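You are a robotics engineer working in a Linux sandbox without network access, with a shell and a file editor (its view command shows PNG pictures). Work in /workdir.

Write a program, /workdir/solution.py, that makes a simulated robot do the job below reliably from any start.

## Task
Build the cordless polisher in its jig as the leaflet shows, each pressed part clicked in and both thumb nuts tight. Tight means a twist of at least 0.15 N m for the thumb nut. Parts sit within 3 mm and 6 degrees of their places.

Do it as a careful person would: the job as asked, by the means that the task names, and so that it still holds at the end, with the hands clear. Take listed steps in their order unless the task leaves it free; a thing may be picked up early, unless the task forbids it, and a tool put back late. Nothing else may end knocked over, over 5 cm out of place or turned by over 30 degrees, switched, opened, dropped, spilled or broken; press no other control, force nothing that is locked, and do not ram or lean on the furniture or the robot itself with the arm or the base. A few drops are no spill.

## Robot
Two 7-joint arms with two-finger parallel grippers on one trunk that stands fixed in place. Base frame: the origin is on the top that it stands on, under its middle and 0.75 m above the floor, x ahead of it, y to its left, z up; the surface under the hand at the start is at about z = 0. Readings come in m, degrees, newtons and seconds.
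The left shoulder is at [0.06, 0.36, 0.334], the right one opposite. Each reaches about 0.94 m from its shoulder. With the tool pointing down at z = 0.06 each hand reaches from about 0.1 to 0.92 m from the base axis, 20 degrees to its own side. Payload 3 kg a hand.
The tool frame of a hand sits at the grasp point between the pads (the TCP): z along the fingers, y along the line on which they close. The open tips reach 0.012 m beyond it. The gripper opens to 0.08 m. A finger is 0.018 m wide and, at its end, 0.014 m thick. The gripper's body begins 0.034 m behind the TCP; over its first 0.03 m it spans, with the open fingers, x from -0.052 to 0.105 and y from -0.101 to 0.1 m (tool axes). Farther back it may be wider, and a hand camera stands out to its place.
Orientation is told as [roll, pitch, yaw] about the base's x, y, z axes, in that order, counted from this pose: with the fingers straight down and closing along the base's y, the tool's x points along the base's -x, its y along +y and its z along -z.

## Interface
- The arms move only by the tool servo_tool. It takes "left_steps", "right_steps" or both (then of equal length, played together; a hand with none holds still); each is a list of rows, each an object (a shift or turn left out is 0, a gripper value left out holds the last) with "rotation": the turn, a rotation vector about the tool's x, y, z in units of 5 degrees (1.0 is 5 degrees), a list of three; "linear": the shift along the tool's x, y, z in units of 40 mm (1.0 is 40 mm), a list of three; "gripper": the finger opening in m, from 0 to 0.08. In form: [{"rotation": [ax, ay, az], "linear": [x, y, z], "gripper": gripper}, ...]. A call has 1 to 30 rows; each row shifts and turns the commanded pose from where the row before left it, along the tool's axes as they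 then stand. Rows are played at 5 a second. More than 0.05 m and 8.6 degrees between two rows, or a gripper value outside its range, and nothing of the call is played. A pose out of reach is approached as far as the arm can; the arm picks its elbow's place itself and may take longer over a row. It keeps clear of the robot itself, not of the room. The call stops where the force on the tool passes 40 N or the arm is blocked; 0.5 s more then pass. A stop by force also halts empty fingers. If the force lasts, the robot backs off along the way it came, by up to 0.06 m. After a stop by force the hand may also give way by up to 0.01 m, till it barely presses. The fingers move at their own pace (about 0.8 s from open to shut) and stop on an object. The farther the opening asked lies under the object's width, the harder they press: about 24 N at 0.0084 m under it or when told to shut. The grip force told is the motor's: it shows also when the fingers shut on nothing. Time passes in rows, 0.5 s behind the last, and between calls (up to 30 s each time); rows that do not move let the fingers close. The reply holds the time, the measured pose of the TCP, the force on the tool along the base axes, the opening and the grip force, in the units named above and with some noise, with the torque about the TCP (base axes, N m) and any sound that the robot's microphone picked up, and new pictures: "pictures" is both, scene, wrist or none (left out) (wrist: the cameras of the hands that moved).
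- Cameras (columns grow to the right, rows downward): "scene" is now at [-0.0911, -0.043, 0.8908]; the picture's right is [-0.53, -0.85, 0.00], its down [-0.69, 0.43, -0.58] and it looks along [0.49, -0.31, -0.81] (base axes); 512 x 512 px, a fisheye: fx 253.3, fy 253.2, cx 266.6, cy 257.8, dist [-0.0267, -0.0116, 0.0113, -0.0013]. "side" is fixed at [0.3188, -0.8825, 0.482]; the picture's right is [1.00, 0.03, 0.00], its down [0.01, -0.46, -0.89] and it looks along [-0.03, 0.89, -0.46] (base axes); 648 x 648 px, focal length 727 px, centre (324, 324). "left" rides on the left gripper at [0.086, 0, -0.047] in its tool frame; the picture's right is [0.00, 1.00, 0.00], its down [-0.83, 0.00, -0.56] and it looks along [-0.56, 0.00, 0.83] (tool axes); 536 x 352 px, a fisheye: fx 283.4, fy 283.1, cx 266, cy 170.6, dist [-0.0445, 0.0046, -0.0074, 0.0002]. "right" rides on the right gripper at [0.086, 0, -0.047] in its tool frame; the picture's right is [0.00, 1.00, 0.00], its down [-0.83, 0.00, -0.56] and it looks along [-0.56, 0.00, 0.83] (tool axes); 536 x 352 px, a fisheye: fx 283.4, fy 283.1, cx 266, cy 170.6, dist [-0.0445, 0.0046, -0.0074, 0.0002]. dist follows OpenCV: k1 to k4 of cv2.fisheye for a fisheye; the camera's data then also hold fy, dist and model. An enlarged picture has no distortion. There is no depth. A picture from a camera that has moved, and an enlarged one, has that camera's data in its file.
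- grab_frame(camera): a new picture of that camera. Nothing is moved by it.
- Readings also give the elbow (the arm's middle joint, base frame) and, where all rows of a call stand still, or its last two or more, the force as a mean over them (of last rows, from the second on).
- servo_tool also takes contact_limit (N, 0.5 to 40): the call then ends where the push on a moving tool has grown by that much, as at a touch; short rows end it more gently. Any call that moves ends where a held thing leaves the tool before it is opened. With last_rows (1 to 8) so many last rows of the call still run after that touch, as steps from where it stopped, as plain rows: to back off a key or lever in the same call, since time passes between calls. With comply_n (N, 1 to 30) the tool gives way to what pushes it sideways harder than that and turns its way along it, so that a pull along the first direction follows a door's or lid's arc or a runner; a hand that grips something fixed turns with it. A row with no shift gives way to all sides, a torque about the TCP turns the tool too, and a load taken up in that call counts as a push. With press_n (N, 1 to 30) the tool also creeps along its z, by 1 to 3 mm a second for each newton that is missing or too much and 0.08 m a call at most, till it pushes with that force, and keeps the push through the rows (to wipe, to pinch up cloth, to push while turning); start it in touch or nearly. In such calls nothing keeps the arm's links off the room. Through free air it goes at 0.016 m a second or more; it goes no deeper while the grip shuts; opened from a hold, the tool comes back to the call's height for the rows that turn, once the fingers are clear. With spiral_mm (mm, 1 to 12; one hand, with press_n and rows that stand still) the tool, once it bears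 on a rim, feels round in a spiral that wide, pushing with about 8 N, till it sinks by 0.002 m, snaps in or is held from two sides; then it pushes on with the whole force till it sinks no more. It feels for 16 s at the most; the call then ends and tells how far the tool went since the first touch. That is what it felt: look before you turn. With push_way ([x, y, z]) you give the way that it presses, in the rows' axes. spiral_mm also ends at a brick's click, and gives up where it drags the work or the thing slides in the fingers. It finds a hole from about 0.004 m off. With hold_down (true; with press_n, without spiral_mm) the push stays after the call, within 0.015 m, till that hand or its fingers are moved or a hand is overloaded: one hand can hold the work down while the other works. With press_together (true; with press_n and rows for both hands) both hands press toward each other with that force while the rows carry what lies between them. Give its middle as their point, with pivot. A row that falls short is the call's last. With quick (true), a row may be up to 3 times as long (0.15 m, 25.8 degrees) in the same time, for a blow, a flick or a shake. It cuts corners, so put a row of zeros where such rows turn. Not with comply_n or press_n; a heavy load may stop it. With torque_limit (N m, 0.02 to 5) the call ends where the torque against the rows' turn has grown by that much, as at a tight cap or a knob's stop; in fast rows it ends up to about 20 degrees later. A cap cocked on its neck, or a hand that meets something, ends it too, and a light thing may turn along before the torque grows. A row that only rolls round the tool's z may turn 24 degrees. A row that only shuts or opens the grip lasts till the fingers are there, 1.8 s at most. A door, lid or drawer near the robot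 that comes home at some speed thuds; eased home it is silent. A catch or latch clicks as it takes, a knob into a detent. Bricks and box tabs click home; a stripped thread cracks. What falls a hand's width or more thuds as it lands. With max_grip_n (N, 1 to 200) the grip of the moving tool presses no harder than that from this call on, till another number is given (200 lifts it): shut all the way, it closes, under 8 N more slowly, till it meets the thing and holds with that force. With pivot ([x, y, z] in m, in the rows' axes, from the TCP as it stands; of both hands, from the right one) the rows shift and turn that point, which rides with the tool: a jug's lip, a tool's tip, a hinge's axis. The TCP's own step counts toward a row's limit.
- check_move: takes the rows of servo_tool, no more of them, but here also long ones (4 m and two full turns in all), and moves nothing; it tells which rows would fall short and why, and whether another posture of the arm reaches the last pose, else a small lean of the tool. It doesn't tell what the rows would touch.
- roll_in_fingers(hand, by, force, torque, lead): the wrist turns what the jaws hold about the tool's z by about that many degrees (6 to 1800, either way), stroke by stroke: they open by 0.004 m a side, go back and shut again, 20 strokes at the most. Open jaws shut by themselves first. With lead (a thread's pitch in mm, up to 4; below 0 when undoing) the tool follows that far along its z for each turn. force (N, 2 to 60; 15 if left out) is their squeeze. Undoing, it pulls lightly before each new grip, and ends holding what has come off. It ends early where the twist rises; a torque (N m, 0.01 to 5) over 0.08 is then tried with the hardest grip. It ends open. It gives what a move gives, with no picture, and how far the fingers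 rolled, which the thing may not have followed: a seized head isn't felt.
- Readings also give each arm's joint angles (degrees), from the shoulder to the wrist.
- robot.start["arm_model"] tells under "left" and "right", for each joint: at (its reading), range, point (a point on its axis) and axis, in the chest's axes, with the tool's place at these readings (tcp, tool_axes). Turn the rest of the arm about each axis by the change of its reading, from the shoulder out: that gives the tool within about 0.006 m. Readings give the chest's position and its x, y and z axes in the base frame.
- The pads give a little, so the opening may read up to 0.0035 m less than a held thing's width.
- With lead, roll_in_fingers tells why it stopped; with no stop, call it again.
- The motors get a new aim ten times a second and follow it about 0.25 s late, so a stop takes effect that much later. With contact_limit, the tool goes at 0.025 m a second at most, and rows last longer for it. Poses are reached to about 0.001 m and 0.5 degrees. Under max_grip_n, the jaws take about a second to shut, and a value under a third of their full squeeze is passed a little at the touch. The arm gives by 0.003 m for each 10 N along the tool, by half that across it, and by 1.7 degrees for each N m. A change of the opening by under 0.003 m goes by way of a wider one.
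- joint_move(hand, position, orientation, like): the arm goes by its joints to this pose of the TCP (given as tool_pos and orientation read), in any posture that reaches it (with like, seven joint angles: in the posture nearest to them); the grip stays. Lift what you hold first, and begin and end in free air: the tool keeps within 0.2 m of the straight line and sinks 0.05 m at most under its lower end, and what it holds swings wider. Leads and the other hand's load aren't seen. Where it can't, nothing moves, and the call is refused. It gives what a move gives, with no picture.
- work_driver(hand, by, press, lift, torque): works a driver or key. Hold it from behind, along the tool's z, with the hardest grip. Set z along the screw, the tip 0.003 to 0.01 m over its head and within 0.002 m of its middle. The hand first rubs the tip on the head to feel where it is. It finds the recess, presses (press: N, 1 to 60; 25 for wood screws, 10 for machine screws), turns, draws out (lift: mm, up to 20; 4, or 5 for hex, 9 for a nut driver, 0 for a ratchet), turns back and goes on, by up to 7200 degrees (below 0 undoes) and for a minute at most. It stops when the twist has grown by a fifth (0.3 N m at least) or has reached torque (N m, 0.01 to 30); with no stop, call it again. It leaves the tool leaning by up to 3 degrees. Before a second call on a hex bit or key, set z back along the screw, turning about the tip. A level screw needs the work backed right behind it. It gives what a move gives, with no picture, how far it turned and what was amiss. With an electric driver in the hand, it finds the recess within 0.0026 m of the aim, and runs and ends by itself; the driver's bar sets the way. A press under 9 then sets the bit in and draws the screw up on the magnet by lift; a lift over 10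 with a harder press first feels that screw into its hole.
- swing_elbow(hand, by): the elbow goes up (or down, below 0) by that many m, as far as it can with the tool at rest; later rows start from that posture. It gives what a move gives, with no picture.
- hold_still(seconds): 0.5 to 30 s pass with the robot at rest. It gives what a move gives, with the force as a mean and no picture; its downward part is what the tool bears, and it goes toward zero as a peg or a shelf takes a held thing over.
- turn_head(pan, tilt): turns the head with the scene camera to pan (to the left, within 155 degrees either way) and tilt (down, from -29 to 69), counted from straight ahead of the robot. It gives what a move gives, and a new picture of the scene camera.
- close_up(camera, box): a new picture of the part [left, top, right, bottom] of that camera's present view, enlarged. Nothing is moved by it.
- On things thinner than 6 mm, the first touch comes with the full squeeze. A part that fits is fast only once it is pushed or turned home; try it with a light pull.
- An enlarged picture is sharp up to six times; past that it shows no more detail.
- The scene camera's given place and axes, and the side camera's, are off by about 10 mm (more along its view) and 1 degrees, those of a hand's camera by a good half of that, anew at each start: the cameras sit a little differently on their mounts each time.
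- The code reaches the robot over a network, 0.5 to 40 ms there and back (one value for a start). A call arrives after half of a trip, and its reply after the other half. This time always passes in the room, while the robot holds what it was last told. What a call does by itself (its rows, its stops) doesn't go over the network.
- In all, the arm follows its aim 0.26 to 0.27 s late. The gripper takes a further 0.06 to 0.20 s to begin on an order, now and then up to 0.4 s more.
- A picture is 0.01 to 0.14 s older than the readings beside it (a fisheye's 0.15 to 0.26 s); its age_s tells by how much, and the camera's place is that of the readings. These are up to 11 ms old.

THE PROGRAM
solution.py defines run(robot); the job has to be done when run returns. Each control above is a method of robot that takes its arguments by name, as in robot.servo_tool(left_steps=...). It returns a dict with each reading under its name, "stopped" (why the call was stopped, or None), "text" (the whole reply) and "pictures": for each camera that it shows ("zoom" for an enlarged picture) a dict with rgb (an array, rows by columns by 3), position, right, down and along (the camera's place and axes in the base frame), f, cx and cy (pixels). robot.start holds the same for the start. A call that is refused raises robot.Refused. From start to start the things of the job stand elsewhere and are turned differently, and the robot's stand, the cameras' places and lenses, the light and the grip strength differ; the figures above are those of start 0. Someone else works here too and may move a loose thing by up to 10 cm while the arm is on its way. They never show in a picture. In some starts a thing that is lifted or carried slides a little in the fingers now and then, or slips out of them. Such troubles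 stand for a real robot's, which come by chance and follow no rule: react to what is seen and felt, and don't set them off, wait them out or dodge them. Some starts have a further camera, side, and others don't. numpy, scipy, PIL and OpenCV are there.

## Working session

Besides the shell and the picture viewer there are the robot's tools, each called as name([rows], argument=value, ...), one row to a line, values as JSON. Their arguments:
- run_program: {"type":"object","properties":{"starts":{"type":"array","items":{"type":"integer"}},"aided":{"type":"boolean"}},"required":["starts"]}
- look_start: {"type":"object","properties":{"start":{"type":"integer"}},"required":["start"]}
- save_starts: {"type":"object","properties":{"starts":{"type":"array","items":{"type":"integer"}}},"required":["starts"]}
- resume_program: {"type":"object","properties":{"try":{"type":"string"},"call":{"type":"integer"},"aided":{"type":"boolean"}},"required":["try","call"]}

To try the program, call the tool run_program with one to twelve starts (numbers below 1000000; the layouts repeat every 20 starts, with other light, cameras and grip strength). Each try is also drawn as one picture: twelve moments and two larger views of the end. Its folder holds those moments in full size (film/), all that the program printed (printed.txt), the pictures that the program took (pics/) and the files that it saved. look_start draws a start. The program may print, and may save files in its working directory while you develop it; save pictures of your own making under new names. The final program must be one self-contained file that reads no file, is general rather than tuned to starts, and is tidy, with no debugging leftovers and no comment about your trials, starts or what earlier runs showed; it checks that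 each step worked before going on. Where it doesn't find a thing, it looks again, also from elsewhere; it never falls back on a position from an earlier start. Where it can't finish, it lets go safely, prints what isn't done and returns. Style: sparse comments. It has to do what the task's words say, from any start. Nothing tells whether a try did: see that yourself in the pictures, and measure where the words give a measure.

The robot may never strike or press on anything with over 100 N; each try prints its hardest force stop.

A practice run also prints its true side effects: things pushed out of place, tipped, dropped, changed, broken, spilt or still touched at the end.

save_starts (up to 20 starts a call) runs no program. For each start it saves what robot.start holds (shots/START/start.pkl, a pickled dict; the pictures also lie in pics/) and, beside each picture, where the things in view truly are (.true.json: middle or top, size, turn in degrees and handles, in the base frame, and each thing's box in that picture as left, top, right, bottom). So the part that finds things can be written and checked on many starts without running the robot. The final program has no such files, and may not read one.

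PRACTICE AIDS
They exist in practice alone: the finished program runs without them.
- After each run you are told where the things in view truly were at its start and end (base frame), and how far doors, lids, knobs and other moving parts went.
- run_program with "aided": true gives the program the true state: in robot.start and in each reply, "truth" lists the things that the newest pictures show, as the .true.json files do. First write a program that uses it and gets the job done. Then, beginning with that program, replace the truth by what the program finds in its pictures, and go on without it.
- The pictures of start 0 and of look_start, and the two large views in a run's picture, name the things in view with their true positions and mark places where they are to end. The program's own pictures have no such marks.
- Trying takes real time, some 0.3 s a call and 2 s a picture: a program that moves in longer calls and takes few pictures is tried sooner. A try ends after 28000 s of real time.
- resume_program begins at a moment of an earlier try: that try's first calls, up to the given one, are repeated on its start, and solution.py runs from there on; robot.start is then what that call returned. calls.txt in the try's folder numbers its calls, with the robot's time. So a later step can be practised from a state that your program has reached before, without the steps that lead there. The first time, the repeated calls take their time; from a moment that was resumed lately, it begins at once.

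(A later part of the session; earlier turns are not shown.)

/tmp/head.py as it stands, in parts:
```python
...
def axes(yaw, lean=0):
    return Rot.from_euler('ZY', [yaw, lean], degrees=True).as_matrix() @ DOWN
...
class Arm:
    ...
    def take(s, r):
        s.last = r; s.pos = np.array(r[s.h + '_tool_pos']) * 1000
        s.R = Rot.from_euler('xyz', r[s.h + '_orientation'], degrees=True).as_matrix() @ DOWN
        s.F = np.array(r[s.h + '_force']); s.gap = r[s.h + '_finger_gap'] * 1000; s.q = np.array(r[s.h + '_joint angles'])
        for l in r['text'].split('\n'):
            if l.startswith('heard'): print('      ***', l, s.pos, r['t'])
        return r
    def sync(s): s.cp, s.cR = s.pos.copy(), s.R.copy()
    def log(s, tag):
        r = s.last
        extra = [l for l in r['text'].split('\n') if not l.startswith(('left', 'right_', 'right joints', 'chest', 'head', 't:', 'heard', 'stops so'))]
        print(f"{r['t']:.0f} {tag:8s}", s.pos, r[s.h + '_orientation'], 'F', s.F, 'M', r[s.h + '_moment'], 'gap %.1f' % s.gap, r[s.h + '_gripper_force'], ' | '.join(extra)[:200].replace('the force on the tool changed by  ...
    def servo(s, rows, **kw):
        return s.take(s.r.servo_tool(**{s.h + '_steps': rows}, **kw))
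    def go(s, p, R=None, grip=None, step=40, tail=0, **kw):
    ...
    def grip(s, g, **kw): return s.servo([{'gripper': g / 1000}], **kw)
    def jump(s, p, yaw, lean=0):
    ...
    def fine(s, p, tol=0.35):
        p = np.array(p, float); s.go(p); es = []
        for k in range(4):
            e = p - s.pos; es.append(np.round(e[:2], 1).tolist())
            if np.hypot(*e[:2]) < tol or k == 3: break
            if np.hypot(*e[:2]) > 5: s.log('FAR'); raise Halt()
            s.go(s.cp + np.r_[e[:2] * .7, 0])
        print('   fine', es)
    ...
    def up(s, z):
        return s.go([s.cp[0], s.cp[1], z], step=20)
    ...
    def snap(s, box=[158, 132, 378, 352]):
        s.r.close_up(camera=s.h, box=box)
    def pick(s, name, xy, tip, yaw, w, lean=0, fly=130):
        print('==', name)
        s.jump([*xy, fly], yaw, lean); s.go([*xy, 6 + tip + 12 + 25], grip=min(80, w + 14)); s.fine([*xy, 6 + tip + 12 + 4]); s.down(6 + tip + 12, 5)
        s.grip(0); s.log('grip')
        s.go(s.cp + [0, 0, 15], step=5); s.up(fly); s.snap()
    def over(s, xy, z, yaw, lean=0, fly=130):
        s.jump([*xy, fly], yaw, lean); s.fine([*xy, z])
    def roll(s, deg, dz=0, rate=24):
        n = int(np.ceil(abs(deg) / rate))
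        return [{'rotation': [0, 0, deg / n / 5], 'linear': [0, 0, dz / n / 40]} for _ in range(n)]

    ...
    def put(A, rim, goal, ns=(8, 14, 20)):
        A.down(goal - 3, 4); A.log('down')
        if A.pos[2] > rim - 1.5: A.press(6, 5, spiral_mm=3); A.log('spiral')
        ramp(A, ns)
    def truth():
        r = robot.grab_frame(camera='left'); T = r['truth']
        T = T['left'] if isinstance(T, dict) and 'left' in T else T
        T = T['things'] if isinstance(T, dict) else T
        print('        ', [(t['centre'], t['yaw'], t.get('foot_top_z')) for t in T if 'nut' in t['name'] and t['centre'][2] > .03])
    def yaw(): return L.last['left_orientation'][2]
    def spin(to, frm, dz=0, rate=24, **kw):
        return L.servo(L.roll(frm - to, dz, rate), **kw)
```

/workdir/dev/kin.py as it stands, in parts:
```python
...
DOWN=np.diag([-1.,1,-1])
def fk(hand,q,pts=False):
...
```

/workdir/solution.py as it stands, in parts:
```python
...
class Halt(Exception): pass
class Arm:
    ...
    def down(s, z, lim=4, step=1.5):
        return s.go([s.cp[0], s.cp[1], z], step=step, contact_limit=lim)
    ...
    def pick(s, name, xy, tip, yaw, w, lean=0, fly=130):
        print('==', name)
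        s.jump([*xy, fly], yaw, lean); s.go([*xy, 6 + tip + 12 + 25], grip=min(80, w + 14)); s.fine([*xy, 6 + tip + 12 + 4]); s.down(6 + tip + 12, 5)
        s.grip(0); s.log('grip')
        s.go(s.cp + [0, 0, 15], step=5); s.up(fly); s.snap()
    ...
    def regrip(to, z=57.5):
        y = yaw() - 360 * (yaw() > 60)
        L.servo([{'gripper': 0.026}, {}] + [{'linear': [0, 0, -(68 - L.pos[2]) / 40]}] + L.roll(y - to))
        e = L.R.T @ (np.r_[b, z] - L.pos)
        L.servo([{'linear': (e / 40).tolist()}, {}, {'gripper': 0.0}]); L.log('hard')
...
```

resume_program(try="013_start0", call=318, aided=true)

```text
start 0: the program ran to its end; ended at 463 s after 13 calls; force stops 0; side effects: none; picture: runs/014_start0/film.png
truly, at the start (base frame, m): ball bearing middle [0.307, 0.155, 0.012], turned -90.0 degrees; spindle bush middle [0.227, 0.215, 0.012], turned -90.0 degrees; motor middle [0.227, 0.285, 0.017], turned -90.0 degrees; battery pack middle [0.302, 0.355, 0.016], turned -90.0 degrees; top shell middle [0.316, -0.327, 0.018], turned -90.0 degrees; balance ring middle [0.227, 0.355, 0.012], turned -90.0 degrees; geared spindle middle [0.232, 0.155, 0.035], turned -90.0 degrees; speed control middle [0.307, 0.215, 0.028], turned -90.0 degrees; switch middle [0.307, 0.27, 0.028], turned -90.0 degrees; thumb nut middle [0.227, -0.21, 0.012], turned -90.0 degrees; thumb nut middle [0.227, -0.265, 0.012], turned -90.0 degrees; speed wheel middle [0.209, 0.06, 0.012], turned -90.0 degrees; power button middle [0.209, -0.12, 0.012], turned -90.0 degrees; backing plate middle [0.23, -0.345, 0.02], turned -90.0 degrees; polishing pad middle [0.23, -0.43, 0.017], turned -90.0 degrees; white helmet right vent slider middle [0.702, -0.182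, 0.246], slid to -0.0 (shut 0.0, open 0.009)
truly, at the end (base frame, m): battery pack middle [0.271, -0.108, 0.02], turned -90.0 degrees; top shell middle [0.273, -0.03, 0.031], turned -90.0 degrees; balance ring middle [0.227, 0.355, 0.012], turned -90.0 degrees; geared spindle middle [0.273, 0.08, 0.039], turned -90.0 degrees; speed control middle [0.272, -0.03, 0.032], turned -90.0 degrees; switch middle [0.272, -0.057, 0.032], turned -90.0 degrees; thumb nut middle [0.272, 0.001, 0.049], turned 28.0 degrees; thumb nut middle [0.227, -0.265, 0.012], turned -90.0 degrees; speed wheel middle [0.209, 0.06, 0.012], turned -90.0 degrees; power button middle [0.209, -0.12, 0.012], turned -90.0 degrees; backing plate middle [0.23, -0.345, 0.02], turned -90.0 degrees; polishing pad middle [0.23, -0.43, 0.017], turned -90.0 degrees; polisher housing middle [0.272, -0.03, 0.03], turned -90.0 degrees; polisher board middle [0.272, -0.03, 0.009], turned -90.0 degrees; chin strap ring middle [0.451, 0.095, 0.005], turned -90.0 degrees; tissue scrap middle [0.521, -0.007, 0.004]
truly, parts that move: white helmet right vent slider slides from 0 (shut) to 9 (open) mm: -0 at the start, -0 to -0 on the way, -0 at the end; white helmet visor turns from 0 (shut) to 75 (open) degrees: -0 at the start, -0 to -0 on the way, -0 at the end
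419 hard     [272.1   1.2  57.4] [-0.1, -0.3, -89.8] F [-0.2  0.1  0. ] M [0.01, -0.02, -0.04] gap 18.8 23.9 
         [([0.272, 0.001, 0.049], 44.0, [0.043, 0.055])]
432 roll0.16 [272.1   1.1  57.3] [0.0, -0.2, -119.6] F [-0.4  0.7  0.3] M [0.0, -0.02, -0.01] gap 30.7 0.1 fingers rolled: 22.0 | strokes: 2 | stopped: the twist at the wrist rose to the torque asked for
['t: 431.8', 'head pan, tilt: [-31.9, 54.6]', 'fingers rolled: 22.0', 'strokes: 2', 'stopped: the twist at the wrist rose to the torque asked for']
         [([0.272, 0.001, 0.049], 38.0, [0.043, 0.055])]
444 roll0.2  [272.    0.9  57.2] [0.0, -0.2, -124.8] F [0.2 0.  0.1] M [0.01, 0.01, 0.02] gap 28.5 0.0 fingers rolled: 2.0 | strokes: 2 | stopped: the twist at the wrist rose to the torque asked for
['t: 443.5', 'head pan, tilt: [-31.9, 54.6]', 'fingers rolled: 2.0', 'strokes: 2', 'stopped: the twist at the wrist rose to the torque asked for']
         [([0.272, 0.001, 0.049], 32.0, [0.043, 0.055])]
455 roll0.25 [271.7   0.7  57.1] [0.0, -0.3, -129.9] F [ 0.   0.4 -0.6] M [-0.02, 0.01, -0.03] gap 28.5 0.1 fingers rolled: 1.0 | strokes: 2 | stopped: the twist at the wrist rose to the torque asked for
['t: 455.1', 'head pan, tilt: [-31.9, 54.6]', 'fingers rolled: 1.0', 'strokes: 2', 'stopped: the twist at the wrist rose to the torque asked for']
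         [([0.272, 0.001, 0.049], 29.0, [0.043, 0.055])]
463 roll0.35 [271.6   1.7  57.5] [0.2, -0.2, 140.2] F [ 0.2  0.1 -0.6] M [0.0, -0.05, -0.04] gap 28.5 0.2 fingers rolled: 90.0 | strokes: 2
['t: 463.2', 'head pan, tilt: [-31.9, 54.6]', 'fingers rolled: 90.0', 'strokes: 2']
         [([0.272, 0.001, 0.049], 28.0, [0.043, 0.055])]
```

```bash
cd /workdir; python - <<'E'
s=open('/tmp/head.py').read()
s=s.replace("s.jump([*xy, fly], yaw, lean); s.go([*xy, 6 + tip + 12 + 25]","s.go([*xy, fly], axes(yaw, lean)); s.go([*xy, 6 + tip + 12 + 25]").replace("s.jump([*xy, fly], yaw, lean); s.fine([*xy, z])","s.go([*xy, fly], axes(yaw, lean)); s.fine([*xy, z])")
s+='''    def regrip(b, to, z, g):
        y = yaw() - 360 * (yaw() > 60)
        L.servo([{'gripper': 0.026}, {}] + [{'linear': [0, 0, -(68 - L.pos[2]) / 40]}] + L.roll(y - to))
        e = L.R.T @ (np.r_[b, z] - L.pos)
        L.servo([{'linear': (e / 40).tolist()}, {}, {'gripper': g}])
    def tighten(b):
        regrip(b, -60, 57.5, 0); L.log('hard')
        L.take(robot.roll_in_fingers(hand='left', by=120, force=24, torque=0.22, lead=1.0)); L.log('roll'); truth()
        L.sync(); L.up(130); L.jump([*b, 140], -90)
    try:
        tighten([272, 1.2])
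        b = [272, -154]
        L.pick('nut2', [227, -265], 3, -90, 20)
        L.over(b, 71, -20); L.servo(L.roll(-65)); L.sync(); L.fine([*b, 71])
        put(L, 68, 64, (4,)); truth(); print(L.q)
        spin(-225, 45, 1.2, torque_limit=0.1); L.log('first'); print(L.q)
        for k in range(12):
            regrip(b, 45, 60, 0.0145)
            r = spin(-225, 45, 0.75, torque_limit=0.1); L.log('turn')
            if r['stopped']: break
        tighten(b)
        L.pick('button', [209, -120], 3, -90, 17); L.over([272, -57], 71, -90); put(L, 68, 60); L.grip(30); L.up(130)
        L.pick('wheel', [209, 60], 3, -90, 16); L.over([272, -30], 71, -90); put(L, 68, 60); L.grip(30); L.up(130); L.snap([188, 60, 348, 220])
        L.up(300); L.jump([300, 640, 500], 40)
        R.jump([300, 0, 300], 90)
        R.pick('ring', [227, 355], 3, 180, 32); R.over([272, 80], 86, 180); put(R, 83, 58); R.grip(46); R.up(130); R.snap([188, 60, 348, 220])
        R.up(300); R.jump([300, -640, 500], -40); L.jump([300, 0, 300], -90)
        L.pick('plate', [230, -345], 8, -90, 50); L.over([272, 80], 97, -90); put(L, 88, 75); L.grip(64); L.up(150); L.snap([188, 60, 348, 220])
        for lean in (0, -4, -8, -12, -16, -22):
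            R1 = axes(-90, lean); rv = Rot.from_matrix(L.cR.T @ R1).as_rotvec(degrees=True)
            rows = [{'linear': (L.cR.T @ ([230, -430, 150] - L.cp) / 40).tolist(), 'rotation': (rv / 5).tolist()}, {'linear': (R1.T @ [0, 0, -125] / 40).tolist()}]
            txt = robot.check_move(left_steps=rows)['text']; print(lean, txt[:200])
            if 'every row' in txt: break
        L.pick('pad', [230, -430], 8, -90, 56, lean, 150); L.over([272, 80], 115, -90, lean, 150); put(L, 104, 95); L.grip(72); L.up(160); L.snap([188, 60, 348, 220])
    except Halt:
        pass
'''
open('solution.py','w').write(s)
E
```

```text
(no output)
```

resume_program(try="013_start0", call=318, aided=true)

```text
start 0: the program ran to its end; ended at 578 s after 78 calls; force stops 1, the hardest at 40 N; side effects: polisher board is still touched; picture: runs/015_start0/film.png
truly, at the start (base frame, m): ball bearing middle [0.307, 0.155, 0.012], turned -90.0 degrees; spindle bush middle [0.227, 0.215, 0.012], turned -90.0 degrees; motor middle [0.227, 0.285, 0.017], turned -90.0 degrees; battery pack middle [0.302, 0.355, 0.016], turned -90.0 degrees; top shell middle [0.316, -0.327, 0.018], turned -90.0 degrees; balance ring middle [0.227, 0.355, 0.012], turned -90.0 degrees; geared spindle middle [0.232, 0.155, 0.035], turned -90.0 degrees; speed control middle [0.307, 0.215, 0.028], turned -90.0 degrees; switch middle [0.307, 0.27, 0.028], turned -90.0 degrees; thumb nut middle [0.227, -0.21, 0.012], turned -90.0 degrees; thumb nut middle [0.227, -0.265, 0.012], turned -90.0 degrees; speed wheel middle [0.209, 0.06, 0.012], turned -90.0 degrees; power button middle [0.209, -0.12, 0.012], turned -90.0 degrees; backing plate middle [0.23, -0.345, 0.02],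 turned -90.0 degrees; polishing pad middle [0.23, -0.43, 0.017], turned -90.0 degrees; white helmet right vent slider middle [0.702, -0.182, 0.246], slid to -0.0 (shut 0.0, open 0.009)
truly, at the end (base frame, m): top shell middle [0.272, -0.031, 0.031], turned -90.0 degrees; balance ring middle [0.227, 0.355, 0.012], turned -90.0 degrees; geared spindle middle [0.272, 0.08, 0.039], turned -90.0 degrees; speed control middle [0.272, -0.03, 0.032], turned -90.0 degrees; switch middle [0.272, -0.057, 0.032], turned -90.0 degrees; thumb nut middle [0.272, 0.001, 0.049], turned 31.0 degrees; thumb nut middle [0.227, -0.265, 0.012], turned -90.0 degrees; speed wheel middle [0.209, 0.06, 0.012], turned -90.0 degrees; power button middle [0.209, -0.12, 0.012], turned -90.0 degrees; backing plate middle [0.23, -0.345, 0.02], turned -90.0 degrees; polishing pad middle [0.23, -0.43, 0.017], turned -90.0 degrees; polisher housing middle [0.272, -0.03, 0.03], turned -90.0 degrees; polisher board middle [0.272, -0.03, 0.009], turned -90.0 degrees; paper cup middle [0.414, -0.227, 0.028], turned -90.0 degrees; chin strap ring middle [0.451, 0.095, 0.005], turned -90.0 degrees; tissue scrap middle [0.521, -0.007, 0.004]
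truly, parts that move: white helmet right vent slider slides from 0 (shut) to 9 (open) mm: -0 at the start, -0 to -0 on the way, -0 at the end; white helmet visor turns from 0 (shut) to 75 (open) degrees: -0 at the start, -0 to -0 on the way, -0 at the end
.2]]
455 down     [ 272.4 -153.3   65.4] [-0.1, 0.1, 45.0] F [ 0.1 -0.8  0. ] M [0.0, 0.02, -0.04] gap 0.1 19.0 stopped in row 6 (left hand): touch
457 press4   [ 272.6 -153.4   65.4] [-0.1, 0.2, 45.0] F [-0.3  0.3  2.1] M [0.02, 0.02, -0.02] gap 0.1 18.7 
         [([0.272, 0.001, 0.049], 31.0, [0.043, 0.055])]
[ 72.4  27.6  -4.5 125.4   4.8  27.  109.1]
460 first    [ 271.6 -154.    65.2] [-0.2, 0.3, 134.2] F [-0.5 -1.3  5.2] M [-0.03, 0.01, 0.01] gap 0.1 18.7 
[  20.6   39.4   45.2  122.2  -47.8   37.8 -126.3]
469 turn     [ 271.2 -154.2   58.8] [0.1, 0.3, 135.5] F [-0.6  0.3 -0.3] M [0.03, -0.02, -0.03] gap 13.7 0.1 
478 turn     [ 272.1 -153.5   58.6] [-0.1, 0.0, 134.9] F [0.2 0.6 0.1] M [0.01, 0.0, 0.01] gap 13.9 0.0 
486 turn     [ 270.9 -153.4   59.4] [-0.2, 0.0, 135.3] F [ 0.5  1.  -0.6] M [0.0, -0.01, -0.03] gap 14.0 0.1 
494 turn     [ 273.1 -153.7   58.8] [0.1, 0.1, 134.5] F [0.9 0.1 0.4] M [0.03, -0.03, -0.01] gap 13.8 0.0 
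502 turn     [ 272.6 -153.9   58.7] [0.0, 0.2, 135.3] F [0.2 0.1 0.3] M [0.03, 0.02, 0.02] gap 14.1 0.1 
511 turn     [ 272.6 -154.5   59.4] [0.1, 0.1, 134.6] F [0.5 0.5 0.2] M [0.0, -0.02, 0.01] gap 14.1 0.1 
519 turn     [ 272.6 -153.7   58. ] [-0.1, 0.3, 135.3] F [-0.3 -0.4  0.4] M [0.0, -0.02, 0.01] gap 14.0 0.1 
527 turn     [ 271.4 -153.3   58.9] [-0.1, 0.3, 134.6] F [ 0.5  0.  -0.4] M [-0.03, 0.01, 0.01] gap 14.0 0.1 
535 turn     [ 270.8 -153.8   59. ] [-0.1, 0.1, 135.1] F [0.1 0.2 0.2] M [0.0, 0.0, 0.03] gap 13.9 0.0 
544 turn     [ 271.3 -153.7   58.8] [-0.2, 0.0, 135.2] F [-1.3 -0.1  0.4] M [-0.01, 0.0, 0.01] gap 14.0 0.0 
552 turn     [ 271.1 -154.2   58.7] [-0.1, 0.1, 135.0] F [ 0.1  0.5 -0.1] M [-0.05, -0.02, 0.04] gap 14.1 0.0 
560 turn     [ 270.9 -154.2   59.5] [-0.3, 0.0, 134.9] F [-0.4  0.2 -0.2] M [-0.01, 0.02, 0.01] gap 14.0 0.2 
564 hard     [ 270.9 -153.7   58. ] [-0.1, 0.2, -59.6] F [0.9 0.4 0.7] M [0.03, -0.01, -0.01] gap 5.1 23.5 
572 roll     [ 271.5 -153.9   58.2] [0.0, 0.1, -179.8] F [ 0.4 -0.6  0.4] M [0.01, 0.01, 0.02] gap 11.9 0.0 fingers rolled: 120.0 | strokes: 2
         [([0.272, 0.001, 0.049], 31.0, [0.043, 0.055])]
   jump 2.4s [ 0.4 -0.3  0.5] [-0.1, -0.1, -89.8] [ 66.   17.9   1.6 126.1  -0.6  35.9 -21.9] None
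== button
578 STOP     [ 209.9 -119.3   30.1] [0.1, 0.3, -89.8] F [-1.3  0.3  2.9] M [-0.01, -0.04, 0.04] gap 31.1 0.1 stopped in row 1 (left hand): the force on the tool passed its limit at 40 N (the readings are from after the stop); the commanded pose is now the measured one
```

```bash
cd /workdir; cut -c1-230 runs/015_start0/printed.txt | grep -v "turn  "
```

```text
419 hard     [272.4   1.2  57.6] [0.1, 0.0, -60.1] F [2.  0.2 0.2] M [0.01, 0.03, -0.06] gap 18.2 23.9 
430 roll     [272.2   0.7  57.4] [0.0, -0.1, -80.7] F [ 0.7 -0.3  0.6] M [-0.02, 0.03, 0.01] gap 29.8 0.0 fingers rolled: 11.0 | strokes: 2 | stopped: the twist at the wrist rose to the torque asked for
         [([0.272, 0.002, 0.049], 31.0, [0.043, 0.055])]
   jump 1.9s [-0.3  0.   0. ] [0.2, 0.2, -89.9] [ 16.1  -0.7  43.6 153.3   0.5  27.3 -30.6] None
== nut2
   fine [[0.4, -0.2], [0.4, -0.2], [-1.0, -0.6], [0.5, 0.1]]
442 grip     [ 226.6 -265.1  102.6] [0.0, 0.1, -90.2] F [ 0.1 -0.7  0.2] M [0.02, -0.01, 0.01] gap 0.1 19.2 
   fine [[0.8, 0.0], [-0.5, -0.4], [-0.5, -0.4], [0.8, 0.0]]
   fine [[-1.2, -1.0], [0.3, 0.4], [0.2, 0.4], [-0.2, -0.2]]
455 down     [ 272.4 -153.3   65.4] [-0.1, 0.1, 45.0] F [ 0.1 -0.8  0. ] M [0.0, 0.02, -0.04] gap 0.1 19.0 stopped in row 6 (left hand): touch
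457 press4   [ 272.6 -153.4   65.4] [-0.1, 0.2, 45.0] F [-0.3  0.3  2.1] M [0.02, 0.02, -0.02] gap 0.1 18.7 
         [([0.272, 0.001, 0.049], 31.0, [0.043, 0.055])]
[ 72.4  27.6  -4.5 125.4   4.8  27.  109.1]
460 first    [ 271.6 -154.    65.2] [-0.2, 0.3, 134.2] F [-0.5 -1.3  5.2] M [-0.03, 0.01, 0.01] gap 0.1 18.7 
[  20.6   39.4   45.2  122.2  -47.8   37.8 -126.3]
564 hard     [ 270.9 -153.7   58. ] [-0.1, 0.2, -59.6] F [0.9 0.4 0.7] M [0.03, -0.01, -0.01] gap 5.1 23.5 
572 roll     [ 271.5 -153.9   58.2] [0.0, 0.1, -179.8] F [ 0.4 -0.6  0.4] M [0.01, 0.01, 0.02] gap 11.9 0.0 fingers rolled: 120.0 | strokes: 2
         [([0.272, 0.001, 0.049], 31.0, [0.043, 0.055])]
   jump 2.4s [ 0.4 -0.3  0.5] [-0.1, -0.1, -89.8] [ 66.   17.9   1.6 126.1  -0.6  35.9 -21.9] None
== button
578 STOP     [ 209.9 -119.3   30.1] [0.1, 0.3, -89.8] F [-1.3  0.3  2.9] M [-0.01, -0.04, 0.04] gap 31.1 0.1 stopped in row 1 (left hand): the force on the tool passed its limit at 40 N (the readings are from after the stop); the 
```

View /workdir/runs/015_start0/film.png

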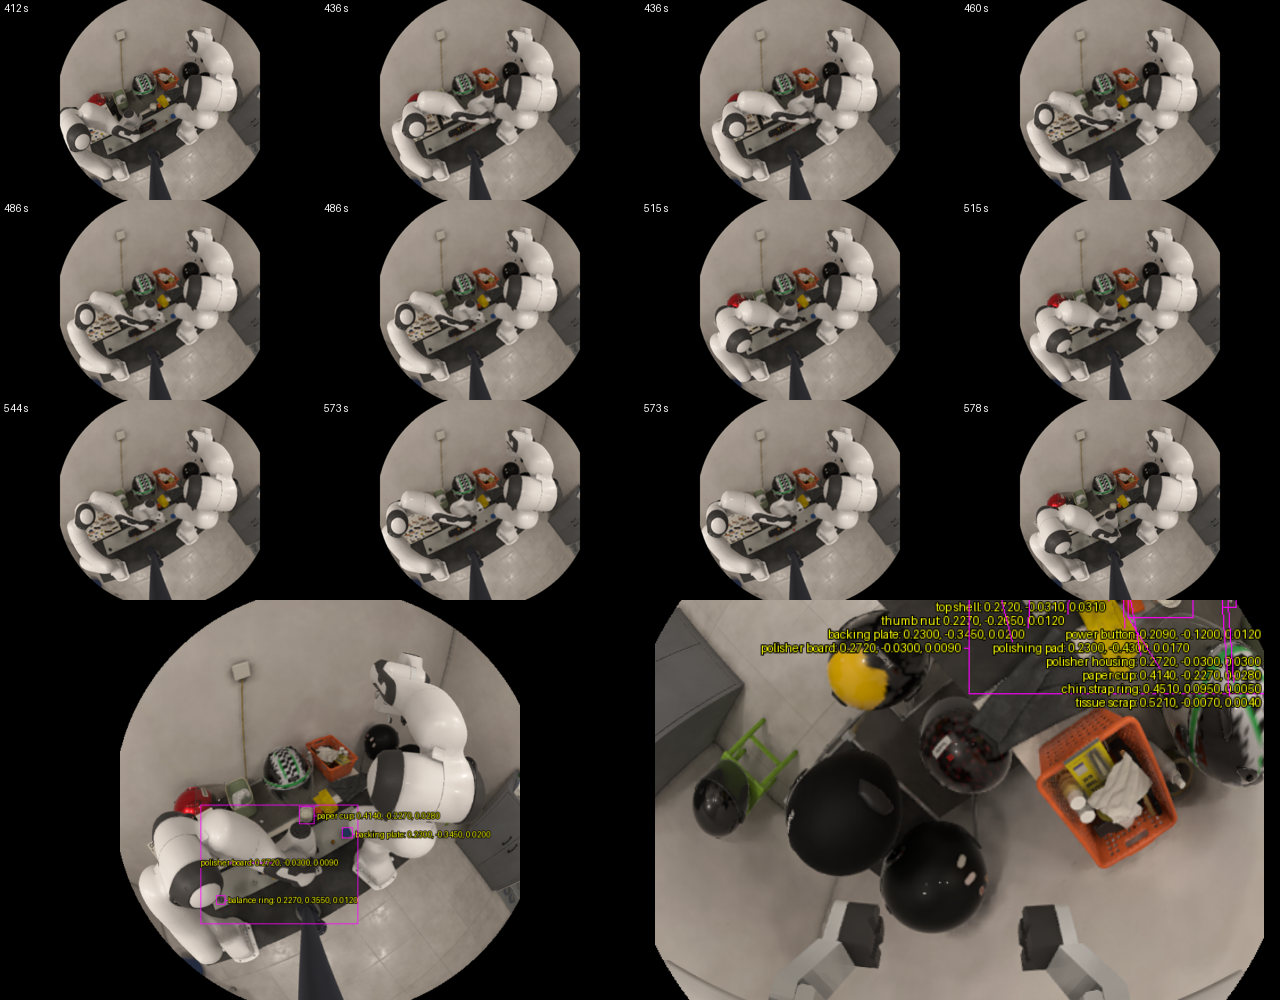

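```bash
cd /workdir; python - <<'E'
import sys; sys.path.insert(0,'dev')
from kin import *
np.set_printoptions(suppress=True,precision=1,linewidth=200)
for h in ('right','left'):
  for q in ([0,-25,-65,125,-25,70,-45],[0,-20,-70,115,-20,72,-60],[5,-30,-70,120,-28,72,-60]):
    p,A,P=fk(h,q,True); print(h,q,p*1000,Rot.from_matrix(A@DOWN).as_euler('xyz',degrees=True),'elbow',P[3]*1000,'wrist',P[5]*1000)
for h,sg in (('right',-1),('left',1)):
    T=Rot.from_euler('z',sg*20,degrees=True).as_matrix()@DOWN
    def f(x):
        p,A=fk(h,np.r_[0,x]); return np.r_[(p-[.17,sg*.76,.50])*100,Rot.from_matrix(A@T.T).as_rotvec()*30]
    r=least_squares(f,[-20,-70,115,-20,72,-60]);print(h,r.x,r.cost)
E
```

```text
right [0, -25, -65, 125, -25, 70, -45] [ 208.3 -828.6  351.6] [ 1.   1.8 -7.9] elbow [ -42.  -434.8  635.1] wrist [ 161.2 -762.7  561.5]
right [0, -20, -70, 115, -20, 72, -60] [ 172.3 -879.6  397.9] [-1.1 -0.2 -2.8] elbow [ -21.6 -437.6  640.6] wrist [ 131.4 -797.3  603.2]
right [5, -30, -70, 120, -28, 72, -60] [ 193.8 -856.1  376.7] [-0.6 -1.8  6.5] elbow [ -66.4 -449.   621.7] wrist [ 134.7 -783.9  581.4]
left [0, -25, -65, 125, -25, 70, -45] [208.3 828.7 351.6] [-1.   1.8  7.9] elbow [-41.9 434.8 635.2] wrist [161.2 762.7 561.4]
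left [0, -20, -70, 115, -20, 72, -60] [172.3 879.7 397.9] [ 1.1 -0.2  2.8] elbow [-21.5 437.6 640.7] wrist [131.4 797.3 603.2]
left [5, -30, -70, 120, -28, 72, -60] [193.8 856.1 376.7] [ 0.6 -1.8 -6.5] elbow [-66.2 448.9 621.9] wrist [134.6 783.9 581.3]
right [-48.9 -47.8 117.5 -34.3  98.4 -21.6] 4.6861083785417666e-29
left [-48.9 -47.8 117.5 -34.3  98.4 -21.6] 8.582771260416401e-28
```

```bash
cd /workdir; python - <<'E'
import sys; sys.path.insert(0,'dev')
from kin import *
np.set_printoptions(suppress=True,precision=1,linewidth=200)
for P in ([.2,-.8,.50],[.22,-.78,.52]):
    T=DOWN
    def f(x):
        p,A=fk('right',np.r_[0,x]); return np.r_[(p-P)*100,Rot.from_matrix(A@T.T).as_rotvec()*30]
    r=least_squares(f,[-20,-70,115,-20,72,-60]);print(r.x,r.cost,fk('right',np.r_[0,r.x],True)[2][3])
s=open('solution.py').read()
i=s.index("    try:\n        tighten([272, 1.2])")
s=s[:i]+'''    def park(A):
        A.take(robot.joint_move(hand=A.h, position=[.2, -.8 * A.sg, .5], orientation=[0, 0, 0], like=[0, -35, -53, 110, -28, 88, -40])); A.sync(); print('park', A.q, A.last['t'])
    try:
        park(R)
        tighten([272, 1.2]); L.jump([300, -130, 200], -90)
        b = [272, -154]
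        L.pick('nut2', [227, -265], 3, -90, 20); print(L.q)
        L.over(b, 71, -90)
        put(L, 68, 64, (4,)); L.grip(28); L.up(130)
        L.pick('button', [209, -120], 3, 0, 17); L.over([272, -57], 71, -90); put(L, 68, 60); L.grip(30); L.up(130)
        L.pick('wheel', [209, 60], 3, 0, 16); L.over([272, -30], 71, -90); put(L, 68, 60); L.grip(30); L.up(130); L.snap([188, 60, 348, 220])
        L.up(300); park(L)
        R.jump([300, 130, 300], 90)
        R.pick('ring', [227, 355], 3, 180, 32); R.over([272, 80], 86, 180); put(R, 83, 58); R.grip(46); R.up(130); R.snap([188, 60, 348, 220])
        R.up(300); park(R); L.jump([300, -130, 300], -90)
        L.pick('plate', [230, -345], 8, -90, 50); L.over([272, 80], 97, -90); put(L, 88, 75); L.grip(64); L.up(150); L.snap([188, 60, 348, 220])
        for lean in (0, -4, -8, -12, -16, -22):
            R1 = axes(-90, lean); rv = Rot.from_matrix(L.cR.T @ R1).as_rotvec(degrees=True)
            rows = [{'linear': (L.cR.T @ ([230, -430, 150] - L.cp) / 40).tolist(), 'rotation': (rv / 5).tolist()}, {'linear': (R1.T @ [0, 0, -125] / 40).tolist()}]
            txt = robot.check_move(left_steps=rows)['text']; print(lean, txt[:200])
            if 'every row' in txt: break
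        L.pick('pad', [230, -430], 8, -90, 56, lean, 150); L.over([272, 80], 115, -90, lean, 150); put(L, 104, 95); L.grip(72); L.up(160); L.snap([188, 60, 348, 220])
    except Halt:
        pass
'''
s=s.replace("s.fine([*xy, 6 + tip + 12 + 4]); s.down(6 + tip + 12, 5)\n        s.grip(0); s.log('grip')","s.fine([*xy, 6 + tip + 12 + 14]); s.down(6 + tip + 12, 5, 5)\n        s.grip(0); s.log('grip')\n        if s.gap < 3: raise Halt()")
open('solution.py','w').write(s)
E
```

```text
[-35.9 -52.8 111.2 -27.9  92.2 -48. ] 1.7517123205911895e-27 [-0.1 -0.4  0.6]
[-35.5 -49.2 109.9 -26.1  94.5 -45.6] 5.111010982726372e-21 [-0.1 -0.4  0.6]
```

resume_program(try="013_start0", call=318, aided=true)

```text
start 0: the program ran to its end; ended at 445 s after 16 calls; force stops 0; side effects: none; picture: runs/016_start0/film.png
truly, at the start (base frame, m): ball bearing middle [0.307, 0.155, 0.012], turned -90.0 degrees; spindle bush middle [0.227, 0.215, 0.012], turned -90.0 degrees; motor middle [0.227, 0.285, 0.017], turned -90.0 degrees; battery pack middle [0.302, 0.355, 0.016], turned -90.0 degrees; top shell middle [0.316, -0.327, 0.018], turned -90.0 degrees; balance ring middle [0.227, 0.355, 0.012], turned -90.0 degrees; geared spindle middle [0.232, 0.155, 0.035], turned -90.0 degrees; speed control middle [0.307, 0.215, 0.028], turned -90.0 degrees; switch middle [0.307, 0.27, 0.028], turned -90.0 degrees; thumb nut middle [0.227, -0.21, 0.012], turned -90.0 degrees; thumb nut middle [0.227, -0.265, 0.012], turned -90.0 degrees; speed wheel middle [0.209, 0.06, 0.012], turned -90.0 degrees; power button middle [0.209, -0.12, 0.012], turned -90.0 degrees; backing plate middle [0.23, -0.345, 0.02], turned -90.0 degrees; polishing pad middle [0.23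, -0.43, 0.017], turned -90.0 degrees; white helmet right vent slider middle [0.702, -0.182, 0.246], slid to -0.0 (shut 0.0, open 0.009)
truly, at the end (base frame, m): spindle bush middle [0.272, 0.08, 0.032], turned -91.0 degrees; top shell middle [0.273, -0.03, 0.031], turned -90.0 degrees; balance ring middle [0.227, 0.355, 0.012], turned -90.0 degrees; geared spindle middle [0.273, 0.08, 0.039], turned -90.0 degrees; speed control middle [0.272, -0.03, 0.032], turned -90.0 degrees; switch middle [0.272, -0.057, 0.032], turned -90.0 degrees; thumb nut middle [0.272, 0.001, 0.049], turned 31.0 degrees; thumb nut middle [0.227, -0.265, 0.012], turned -90.0 degrees; speed wheel middle [0.209, 0.06, 0.012], turned -90.0 degrees; power button middle [0.209, -0.12, 0.012], turned -90.0 degrees; backing plate middle [0.23, -0.345, 0.02], turned -90.0 degrees; polishing pad middle [0.23, -0.43, 0.017], turned -90.0 degrees; paper cup middle [0.414, -0.227, 0.028], turned -90.0 degrees; polisher housing middle [0.272, -0.03, 0.03], turned -90.0 degrees; polisher board middle [0.272, -0.03, 0.009], turned -90.0 degrees; yellow polishing cloth middle [0.449, -0.365, 0.004]
truly, parts that move: white helmet right vent slider slides from 0 (shut) to 9 (open) mm: -0 at the start, -0 to -0 on the way, -0 at the end; white helmet visor turns from 0 (shut) to 75 (open) degrees: -0 at the start, -0 to -0 on the way, -0 at the end
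park [  4.2 -39.2 -54.3 110.7 -30.9  94.1 -45.4] 417.3
421 hard     [272.2   1.9  57.8] [0.0, 0.0, -59.9] F [-0.2  0.7 -0.1] M [0.01, -0.02, 0.0] gap 18.3 24.3 
432 roll     [272.4   1.7  57.6] [0.0, -0.1, -81.0] F [ 0.   0.2 -0.6] M [0.0, -0.02, 0.0] gap 29.8 0.1 fingers rolled: 11.0 | strokes: 2 | stopped: the twist at the wrist rose to the torque asked for
         [([0.272, 0.001, 0.049], 31.0, [0.043, 0.055])]
   jump 1.9s [ 0.   0.  -0.2] [0.1, -0.1, -90.1] [ 16.   -0.7  43.7 153.3   1.   27.1 -31.3] None
   jump 2.0s [-0.3  0.6 -0.3] [0.0, -0.1, -90.0] [ 61.7   9.7   2.3 127.3  -0.5  42.9 -25.7] None
== nut2
   fine [[0.6, 1.0], [0.0, -0.1]]
445 grip     [ 227.3 -264.5  100. ] [0.1, 0.0, -90.0] F [-0.3  0.7  0.1] M [0.04, 0.02, 0.02] gap 0.0 18.5
```

```bash
cd /workdir; cut -c1-230 runs/016_start0/printed.txt | grep -v "turn  "
```

```text
park [  4.2 -39.2 -54.3 110.7 -30.9  94.1 -45.4] 417.3
421 hard     [272.2   1.9  57.8] [0.0, 0.0, -59.9] F [-0.2  0.7 -0.1] M [0.01, -0.02, 0.0] gap 18.3 24.3 
432 roll     [272.4   1.7  57.6] [0.0, -0.1, -81.0] F [ 0.   0.2 -0.6] M [0.0, -0.02, 0.0] gap 29.8 0.1 fingers rolled: 11.0 | strokes: 2 | stopped: the twist at the wrist rose to the torque asked for
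         [([0.272, 0.001, 0.049], 31.0, [0.043, 0.055])]
   jump 1.9s [ 0.   0.  -0.2] [0.1, -0.1, -90.1] [ 16.   -0.7  43.7 153.3   1.   27.1 -31.3] None
   jump 2.0s [-0.3  0.6 -0.3] [0.0, -0.1, -90.0] [ 61.7   9.7   2.3 127.3  -0.5  42.9 -25.7] None
== nut2
   fine [[0.6, 1.0], [0.0, -0.1]]
445 grip     [ 227.3 -264.5  100. ] [0.1, 0.0, -90.0] F [-0.3  0.7  0.1] M [0.04, 0.02, 0.02] gap 0.0 18.5 
```

```bash
cd /workdir; grep -v " go " runs/006_start0/printed.txt | cut -c1-210 | tail -62; head -30 runs/007_start0/printed.txt | cut -c1-250
```

```text
0 90 0 0 right hand would fall short: row 6 (row 6: the arm would meet the robot's body; short by 0.023 m and 0.0 degrees; no clear posture reaches the last pose from here; it does with the tool turned by [11.0
0 90 10 0 right hand would fall short: row 6 (row 6: the arm would meet the robot's body; short by 0.012 m and 0.0 degrees; no clear posture reaches the last pose from here; it does with the tool turned by [0.0
0 90 20 0 every row is in reach
0 90 0 10 right hand would fall short: row 6 (row 6: the arm would meet the robot's body; short by 0.011 m and 0.0 degrees; no clear posture reaches the last pose from here; it does with the tool turned by [0.0
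0 90 0 20 every row is in reach
0 100 0 0 right hand would fall short: row 6 (row 6: the arm would meet the robot's body; short by 0.004 m and 0.0 degrees; no clear posture reaches the last pose from here; it does with the tool turned by [-3.
0 110 0 0 every row is in reach
0 120 0 0 every row is in reach
0 270 0 0 right hand would fall short: row 19, 20, 21, 22, 23 (row 19: the arm would meet the other arm; short by 0.005 m and 3.0 degrees; no clear posture reaches the last pose from here; it does with the tool
-0.008 90 0 0 right hand would fall short: row 6 (row 6: the arm would meet the robot's body; short by 0.013 m and 0.0 degrees; no clear posture reaches the last pose from here; it does with the tool turned by 
-0.008 90 10 0 every row is in reach
-0.008 90 20 0 every row is in reach
-0.008 90 0 10 every row is in reach
-0.008 90 0 20 every row is in reach
-0.008 100 0 0 every row is in reach
-0.008 110 0 0 every row is in reach
-0.008 120 0 0 every row is in reach
-0.008 270 0 0 right hand would fall short: row 20, 21, 22, 23 (row 20: the arm would meet the other arm; short by 0.011 m and 8.0 degrees; no clear posture reaches the last pose from here; it does with the too
-0.016 90 0 0 right hand would fall short: row 6 (row 6: the arm would meet the robot's body; short by 0.004 m and 0.0 degrees; no clear posture reaches the last pose from here; it does with the tool turned by 
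-0.016 90 10 0 every row is in reach
-0.016 90 20 0 every row is in reach
-0.016 90 0 10 every row is in reach
-0.016 90 0 20 every row is in reach
-0.016 100 0 0 every row is in reach
-0.016 110 0 0 every row is in reach
-0.016 120 0 0 every row is in reach
-0.016 270 0 0 right hand would fall short: row 20, 21, 22, 23 (row 20: the arm would meet the other arm; short by 0.009 m and 7.0 degrees; no clear posture reaches the last pose from here; it does with the too
[0.23, -0.43, 0.021] -90 0 left hand would fall short: row 1, 2, 3, 4, 5, 6, 7, 8, 9, 10, 11 (row 1: joint 5, 6 at its end (1 is at the shoulder); short by 0.021 m and 1.0 degrees; no clear posture reaches the 
[0.23, -0.43, 0.021] -90 -5 left hand would fall short: row 1, 2, 3, 4, 5, 6, 7, 8, 9, 10, 11 (row 1: joint 5, 6 at its end (1 is at the shoulder); short by 0.011 m and 1.0 degrees; no clear posture reaches the
[0.23, -0.43, 0.021] -90 -10 left hand would fall short: row 2, 3, 4, 5, 6, 7, 8, 9, 10, 11 (row 2: joint 5, 6 at its end (1 is at the shoulder); short by 0.021 m and 1.0 degrees; no clear posture reaches the l
[0.23, -0.43, 0.021] -90 -15 left hand would fall short: row 3, 5, 6, 7, 8, 9, 10, 11 (row 3: joint 5, 6 at its end (1 is at the shoulder); short by 0.032 m and 0.0 degrees; no clear posture reaches the last po
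[0.23, -0.43, 0.021] -90 -25 left hand would fall short: row 6, 7, 8, 9, 10, 11 (row 6: joint 5, 6 at its end (1 is at the shoulder); short by 0.022 m and 0.0 degrees; no clear posture reaches the last pose fro
[0.23, -0.43, 0.021] -135 0 left hand would fall short: row 1, 2, 3, 4, 5, 6, 7, 8, 9, 10, 11 (row 1: joint 5, 6 at its end (1 is at the shoulder); short by 0.021 m and 2.0 degrees; no clear posture reaches the
[0.23, -0.43, 0.021] -135 -7 left hand would fall short: row 2, 3, 4, 5, 6, 7, 8, 9, 10, 11 (row 2: joint 5, 6 at its end (1 is at the shoulder); short by 0.043 m and 4.0 degrees; no clear posture reaches the l
[0.23, -0.43, 0.021] -135 -15 left hand would fall short: row 3, 4, 5, 6, 7, 8, 9, 10, 11 (row 3: joint 5, 6 at its end (1 is at the shoulder); short by 0.022 m and 2.0 degrees; no clear posture reaches the las
[0.23, -0.43, 0.021] -180 0 left hand would fall short: row 1, 2, 3, 4, 5, 6, 7, 8, 9, 10, 11, 12 (row 1: joint 5, 6 at its end (1 is at the shoulder); short by 0.02 m and 4.0 degrees; no clear posture reaches 
[0.23, -0.43, 0.021] -180 -7 left hand would fall short: row 2, 3, 4, 5, 6, 7, 8, 9, 10, 11 (row 2: joint 5, 6 at its end (1 is at the shoulder); short by 0.043 m and 8.0 degrees; no clear posture reaches the l
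[0.23, -0.43, 0.021] -180 -15 left hand would fall short: row 2, 3, 4, 5, 6, 7, 8, 9, 10, 11 (row 2: joint 5, 6 at its end (1 is at the shoulder); short by 0.011 m and 2.0 degrees; no clear posture reaches the 
[0.23, -0.345, 0.025] -90 0 left hand would fall short: row 1, 2, 3, 4, 5, 6, 7, 8, 9 (row 1: joint 5, 6 at its end (1 is at the shoulder); short by 0.012 m and 1.0 degrees; no clear posture reaches the last po
[0.23, -0.345, 0.025] -90 -5 left hand would fall short: row 2, 3, 4, 5, 6, 7, 8, 9 (row 2: joint 5, 6 at its end (1 is at the shoulder); short by 0.042 m and 1.0 degrees; no clear posture reaches the last pose
[0.23, -0.345, 0.025] -90 -10 left hand would fall short: row 3, 4, 5, 6, 7, 8, 9 (row 3: joint 5, 6 at its end (1 is at the shoulder); short by 0.042 m and 1.0 degrees; no clear posture reaches the last pose f
[0.23, -0.345, 0.025] -90 -15 left hand would fall short: row 4, 5, 6, 7, 8, 9 (row 4: joint 5, 6 at its end (1 is at the shoulder); short by 0.021 m and 1.0 degrees; no clear posture reaches the last pose from
[0.23, -0.345, 0.025] -90 -25 left hand would fall short: row 8, 9 (row 8: joint 5, 6 at its end (1 is at the shoulder); short by 0.033 m and 1.0 degrees; no clear posture reaches the last pose from here; it do
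[0.23, -0.345, 0.025] -135 0 left hand would fall short: row 1, 2, 3, 4, 5, 6, 7, 8, 9 (row 1: joint 5, 6 at its end (1 is at the shoulder); short by 0.021 m and 3.0 degrees; another posture of the arm reaches 
[0.23, -0.345, 0.025] -135 -7 left hand would fall short: row 2, 3, 4, 5, 6, 7, 8, 9 (row 2: joint 5, 6 at its end (1 is at the shoulder); short by 0.032 m and 4.0 degrees; another posture of the arm reaches th
[0.23, -0.345, 0.025] -135 -15 left hand would fall short: row 4, 5, 6, 7, 8, 9 (row 4: joint 5, 6, 7 at its end (1 is at the shoulder); short by 0.021 m and 2.0 degrees; another posture of the arm reaches the 
[0.23, -0.345, 0.025] -180 0 left hand would fall short: row 2, 3, 4, 5, 6, 7, 8, 9, 10, 11, 12 (row 2: joint 5, 6 at its end (1 is at the shoulder); short by 0.032 m and 8.0 degrees; another posture of the arm
[0.23, -0.345, 0.025] -180 -7 left hand would fall short: row 2, 3, 4, 5, 6, 7, 8, 9, 10, 11 (row 2: joint 5, 6 at its end (1 is at the shoulder); short by 0.023 m and 5.0 degrees; another posture of the arm re
[0.23, -0.345, 0.025] -180 -15 left hand would fall short: row 4, 5, 6, 7, 8, 9, 10, 11 (row 4: joint 6, 7 at its end (1 is at the shoulder); short by 0.023 m and 5.0 degrees; another posture of the arm reaches
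[0.316, -0.327, 0.022] -90 0 left hand would fall short: row 1, 2, 3, 4, 5, 6, 7, 8, 9 (row 1: joint 5, 6 at its end (1 is at the shoulder); short by 0.021 m and 1.0 degrees; another posture of the arm reaches 
[0.316, -0.327, 0.022] -90 -5 left hand would fall short: row 1, 2, 3, 4, 5, 6, 7, 8, 9 (row 1: joint 5, 6 at its end (1 is at the shoulder); short by 0.011 m and 1.0 degrees; another posture of the arm reaches
[0.316, -0.327, 0.022] -90 -10 left hand would fall short: row 2, 3, 4, 5, 6, 7, 8, 9 (row 2: joint 5, 6 at its end (1 is at the shoulder); short by 0.011 m and 1.0 degrees; another posture of the arm reaches t
[0.316, -0.327, 0.022] -90 -15 left hand would fall short: row 3, 4, 5, 6, 7, 8, 9 (row 3: joint 5, 6 at its end (1 is at the shoulder); short by 0.011 m and 1.0 degrees; another posture of the arm reaches the 
[0.316, -0.327, 0.022] -90 -25 left hand would fall short: row 7, 8, 9 (row 7: joint 5, 6 at its end (1 is at the shoulder); short by 0.032 m and 1.0 degrees; another posture of the arm reaches the last pose)
[0.316, -0.327, 0.022] -135 0 left hand would fall short: row 1, 2, 3, 4, 5, 6, 7, 8, 9 (row 1: joint 5, 6 at its end (1 is at the shoulder); short by 0.021 m and 3.0 degrees; another posture of the arm reaches
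[0.316, -0.327, 0.022] -135 -7 left hand would fall short: row 2, 3, 4, 5, 6, 7, 8, 9 (row 2: joint 5, 6 at its end (1 is at the shoulder); short by 0.031 m and 4.0 degrees; another posture of the arm reaches t
[0.316, -0.327, 0.022] -135 -15 left hand would fall short: row 4, 5, 6, 7, 8, 9 (row 4: joint 5, 6, 7 at its end (1 is at the shoulder); short by 0.04 m and 5.0 degrees; another posture of the arm reaches the 
[0.316, -0.327, 0.022] -180 0 left hand would fall short: row 1, 2, 3, 4, 5, 6, 7, 8, 9, 10, 11, 12 (row 1: joint 5, 6 at its end (1 is at the shoulder); short by 0.011 m and 3.0 degrees; another posture of the
[0.316, -0.327, 0.022] -180 -7 left hand would fall short: row 2, 3, 4, 5, 6, 7, 8, 9, 10, 11 (row 2: joint 5, 6 at its end (1 is at the shoulder); short by 0.034 m and 8.0 degrees; another posture of the arm r
[0.316, -0.327, 0.022] -180 -15 left hand would fall short: row 3, 4, 5, 6, 7, 8, 9, 10, 11 (row 3: joint 6, 7 at its end (1 is at the shoulder); short by 0.012 m and 3.0 degrees; another posture of the arm rea
left go [0.4563 0.2707 0.42  ] [0, 0, 0] -> [0.4564, 0.2703, 0.4202] [0.0, -0.1, 0.0] None [7.5, -27.8, 4.4, 133.4, 2.1, 74.2, 10.8]
left go [0.33 0.62 0.5 ] [0, 0, 40] -> [0.3292, 0.6209, 0.5006] [0.0, 0.1, 39.8] None [-16.1, -35.3, -19.9, 125.2, -11.4, 88.6, 7.4]
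right go [ 0.5528 -0.0887  0.35  ] [0, 0, 0] -> [0.5521, -0.089, 0.3504] [0.0, -0.1, 0.0] None [24.1, 1.6, 4.8, 113.8, -0.2, 64.5, 29.0]
jm 6.5 [ 279.6 -120.1  199.7] [0.2, -0.1, 0.1] [1.4, -0.6, -0.2] 0.0802 None
t: 6.5
left_tool_pos: [0.3292, 0.6206, 0.5007]
left_orientation: [0.0, 0.1, 39.8]
left_force: [0.7, 0.0, 0.1]
left_moment: [-0.02, -0.04, 0.0]
left_finger_gap: 0.0799
left_gripper_force: 0.1
left_joint angles: [-16.1, -35.3, -19.9, 125.2, -11.3, 88.6, 7.5]
left_elbow: [-0.0622, 0.3524, 0.6355]
right_tool_pos: [0.2796, -0.1201, 0.1997]
right_orientation: [0.2, -0.1, 0.1]
right_force: [1.4, -0.6, -0.2]
right_moment: [0.04, 0.03, -0.03]
right_finger_gap: 0.0802
right_gripper_force: 0.1
right_joint angles: [38.8, -27.1, 10.3, 167.8, 7.6, 39.0, 42.0]
right_elbow: [-0.0045, -0.3923, 0.6521]
chest position: [-0.0, 0.0001, 0.334]
chest axes: [[1.0, 0.0, 0.0], [0.0, 1.0, 0.0], [0.0, 0.0, 1.0]]
head pan, tilt: [-31.9, 54.6]
right go [ 0.28 -0.12  0.12] None -> [0.281, -0.121, 0.1202] [0.1, 0.1, 0.2] None [36.9, -9.9, 12.1, 169.6, 6.5, 20.3, 42.5]
hold 8.9 [ 280.9 -120.8  120.2] [0.2, 0.0, 0.2] [0.5, 0.4, 0.4] 0.0265 None
h0 [ 0.2809 -0.1208  0.1202]
right go [ 0.28 -0.12  0.12] [0, 0, 90] -> [0.2792, -0.1196, 0.12] [0.0, -0.1, 89.9] None [48.5, -9.7, -1.0, 169.7, -0.4, 19.9, -42.0]
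h90 [ 0.2792 -0.1196  0.12  ]
right go [0.272 0.08  0.12 ] [0, 0, 90] -> [0.2711, 0.0805, 0.1192] [0.0, 0.4, 89.8] None [56.0, 12.2, 8.0, 139.6, -3.8, 28.7, -22.6]
```

```bash
cd /workdir; cp solution.py /tmp/mech2.py; python - <<'E'
s=open('/tmp/head.py').read()
s+='''    def park(A):
        A.take(robot.joint_move(hand=A.h, position=[.2, -.8 * A.sg, .5], orientation=[0, 0, 0], like=[0, -36, -53, 111, -28, 92, -48])); A.sync(); print('park', A.q, A.last['t'])
    L.up(420); R.up(420); park(R); L.jump([300, -130, 200], -90)
    def chk(A, p, yw, lean):
        R1 = axes(yw, lean); rv = Rot.from_matrix(A.cR.T @ R1).as_rotvec(degrees=True)
        rows = [{'linear': (A.cR.T @ (np.array([p[0], p[1], 130]) - A.cp) / 40).tolist(), 'rotation': (rv / 5).tolist()}, {'linear': (R1.T @ [0, 0, p[2] - 130] / 40).tolist()}]
        return robot.check_move(**{A.h + '_steps': rows})['text']
    import time
    for p in ([227, -265, 21], [230, -345, 26], [230, -430, 26], [316, -327, 27], [310, -430, 26], [205, -350, 21]):
        print(p, time.time())
        for lean in (0, -10, -20):
            o = []
            for yw in (-20, -45, -70, -90, -110, -135, -160, -180, -200):
                t = chk(L, p, yw, lean)
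                o.append(f'{yw}:' + ('OK' if 'every row' in t else ('body' if 'body' in t else 'arm' if 'other arm' in t else 'jnt' if 'joint' in t else 'far') + t.split('short by 0.')[1][:3] + ('*' if 'another posture' in t else '')))
            print('  ', lean, ' '.join(o))
    print(chk(L, [230, -430, 26], -180, 0))
    park(L); R.jump([400, -400, 300], 0)
    for p in ([230, -345, 26], [230, -430, 26], [300, -500, 20], [320, -430, 26]):
        for lean in (0, 20):
            o = []
            for yw in (-90, -45, 0, 45, 90):
                t = chk(R, p, yw, lean)
                o.append(f'{yw}:' + ('OK' if 'every row' in t else ('body' if 'body' in t else 'arm' if 'other arm' in t else 'jnt' if 'joint' in t else 'far') + t.split('short by 0.')[1][:3] + ('*' if 'another posture' in t else '')))
            print('R', p, lean, ' '.join(o))
'''
open('solution.py','w').write(s)
E
```

```text
(no output)
```

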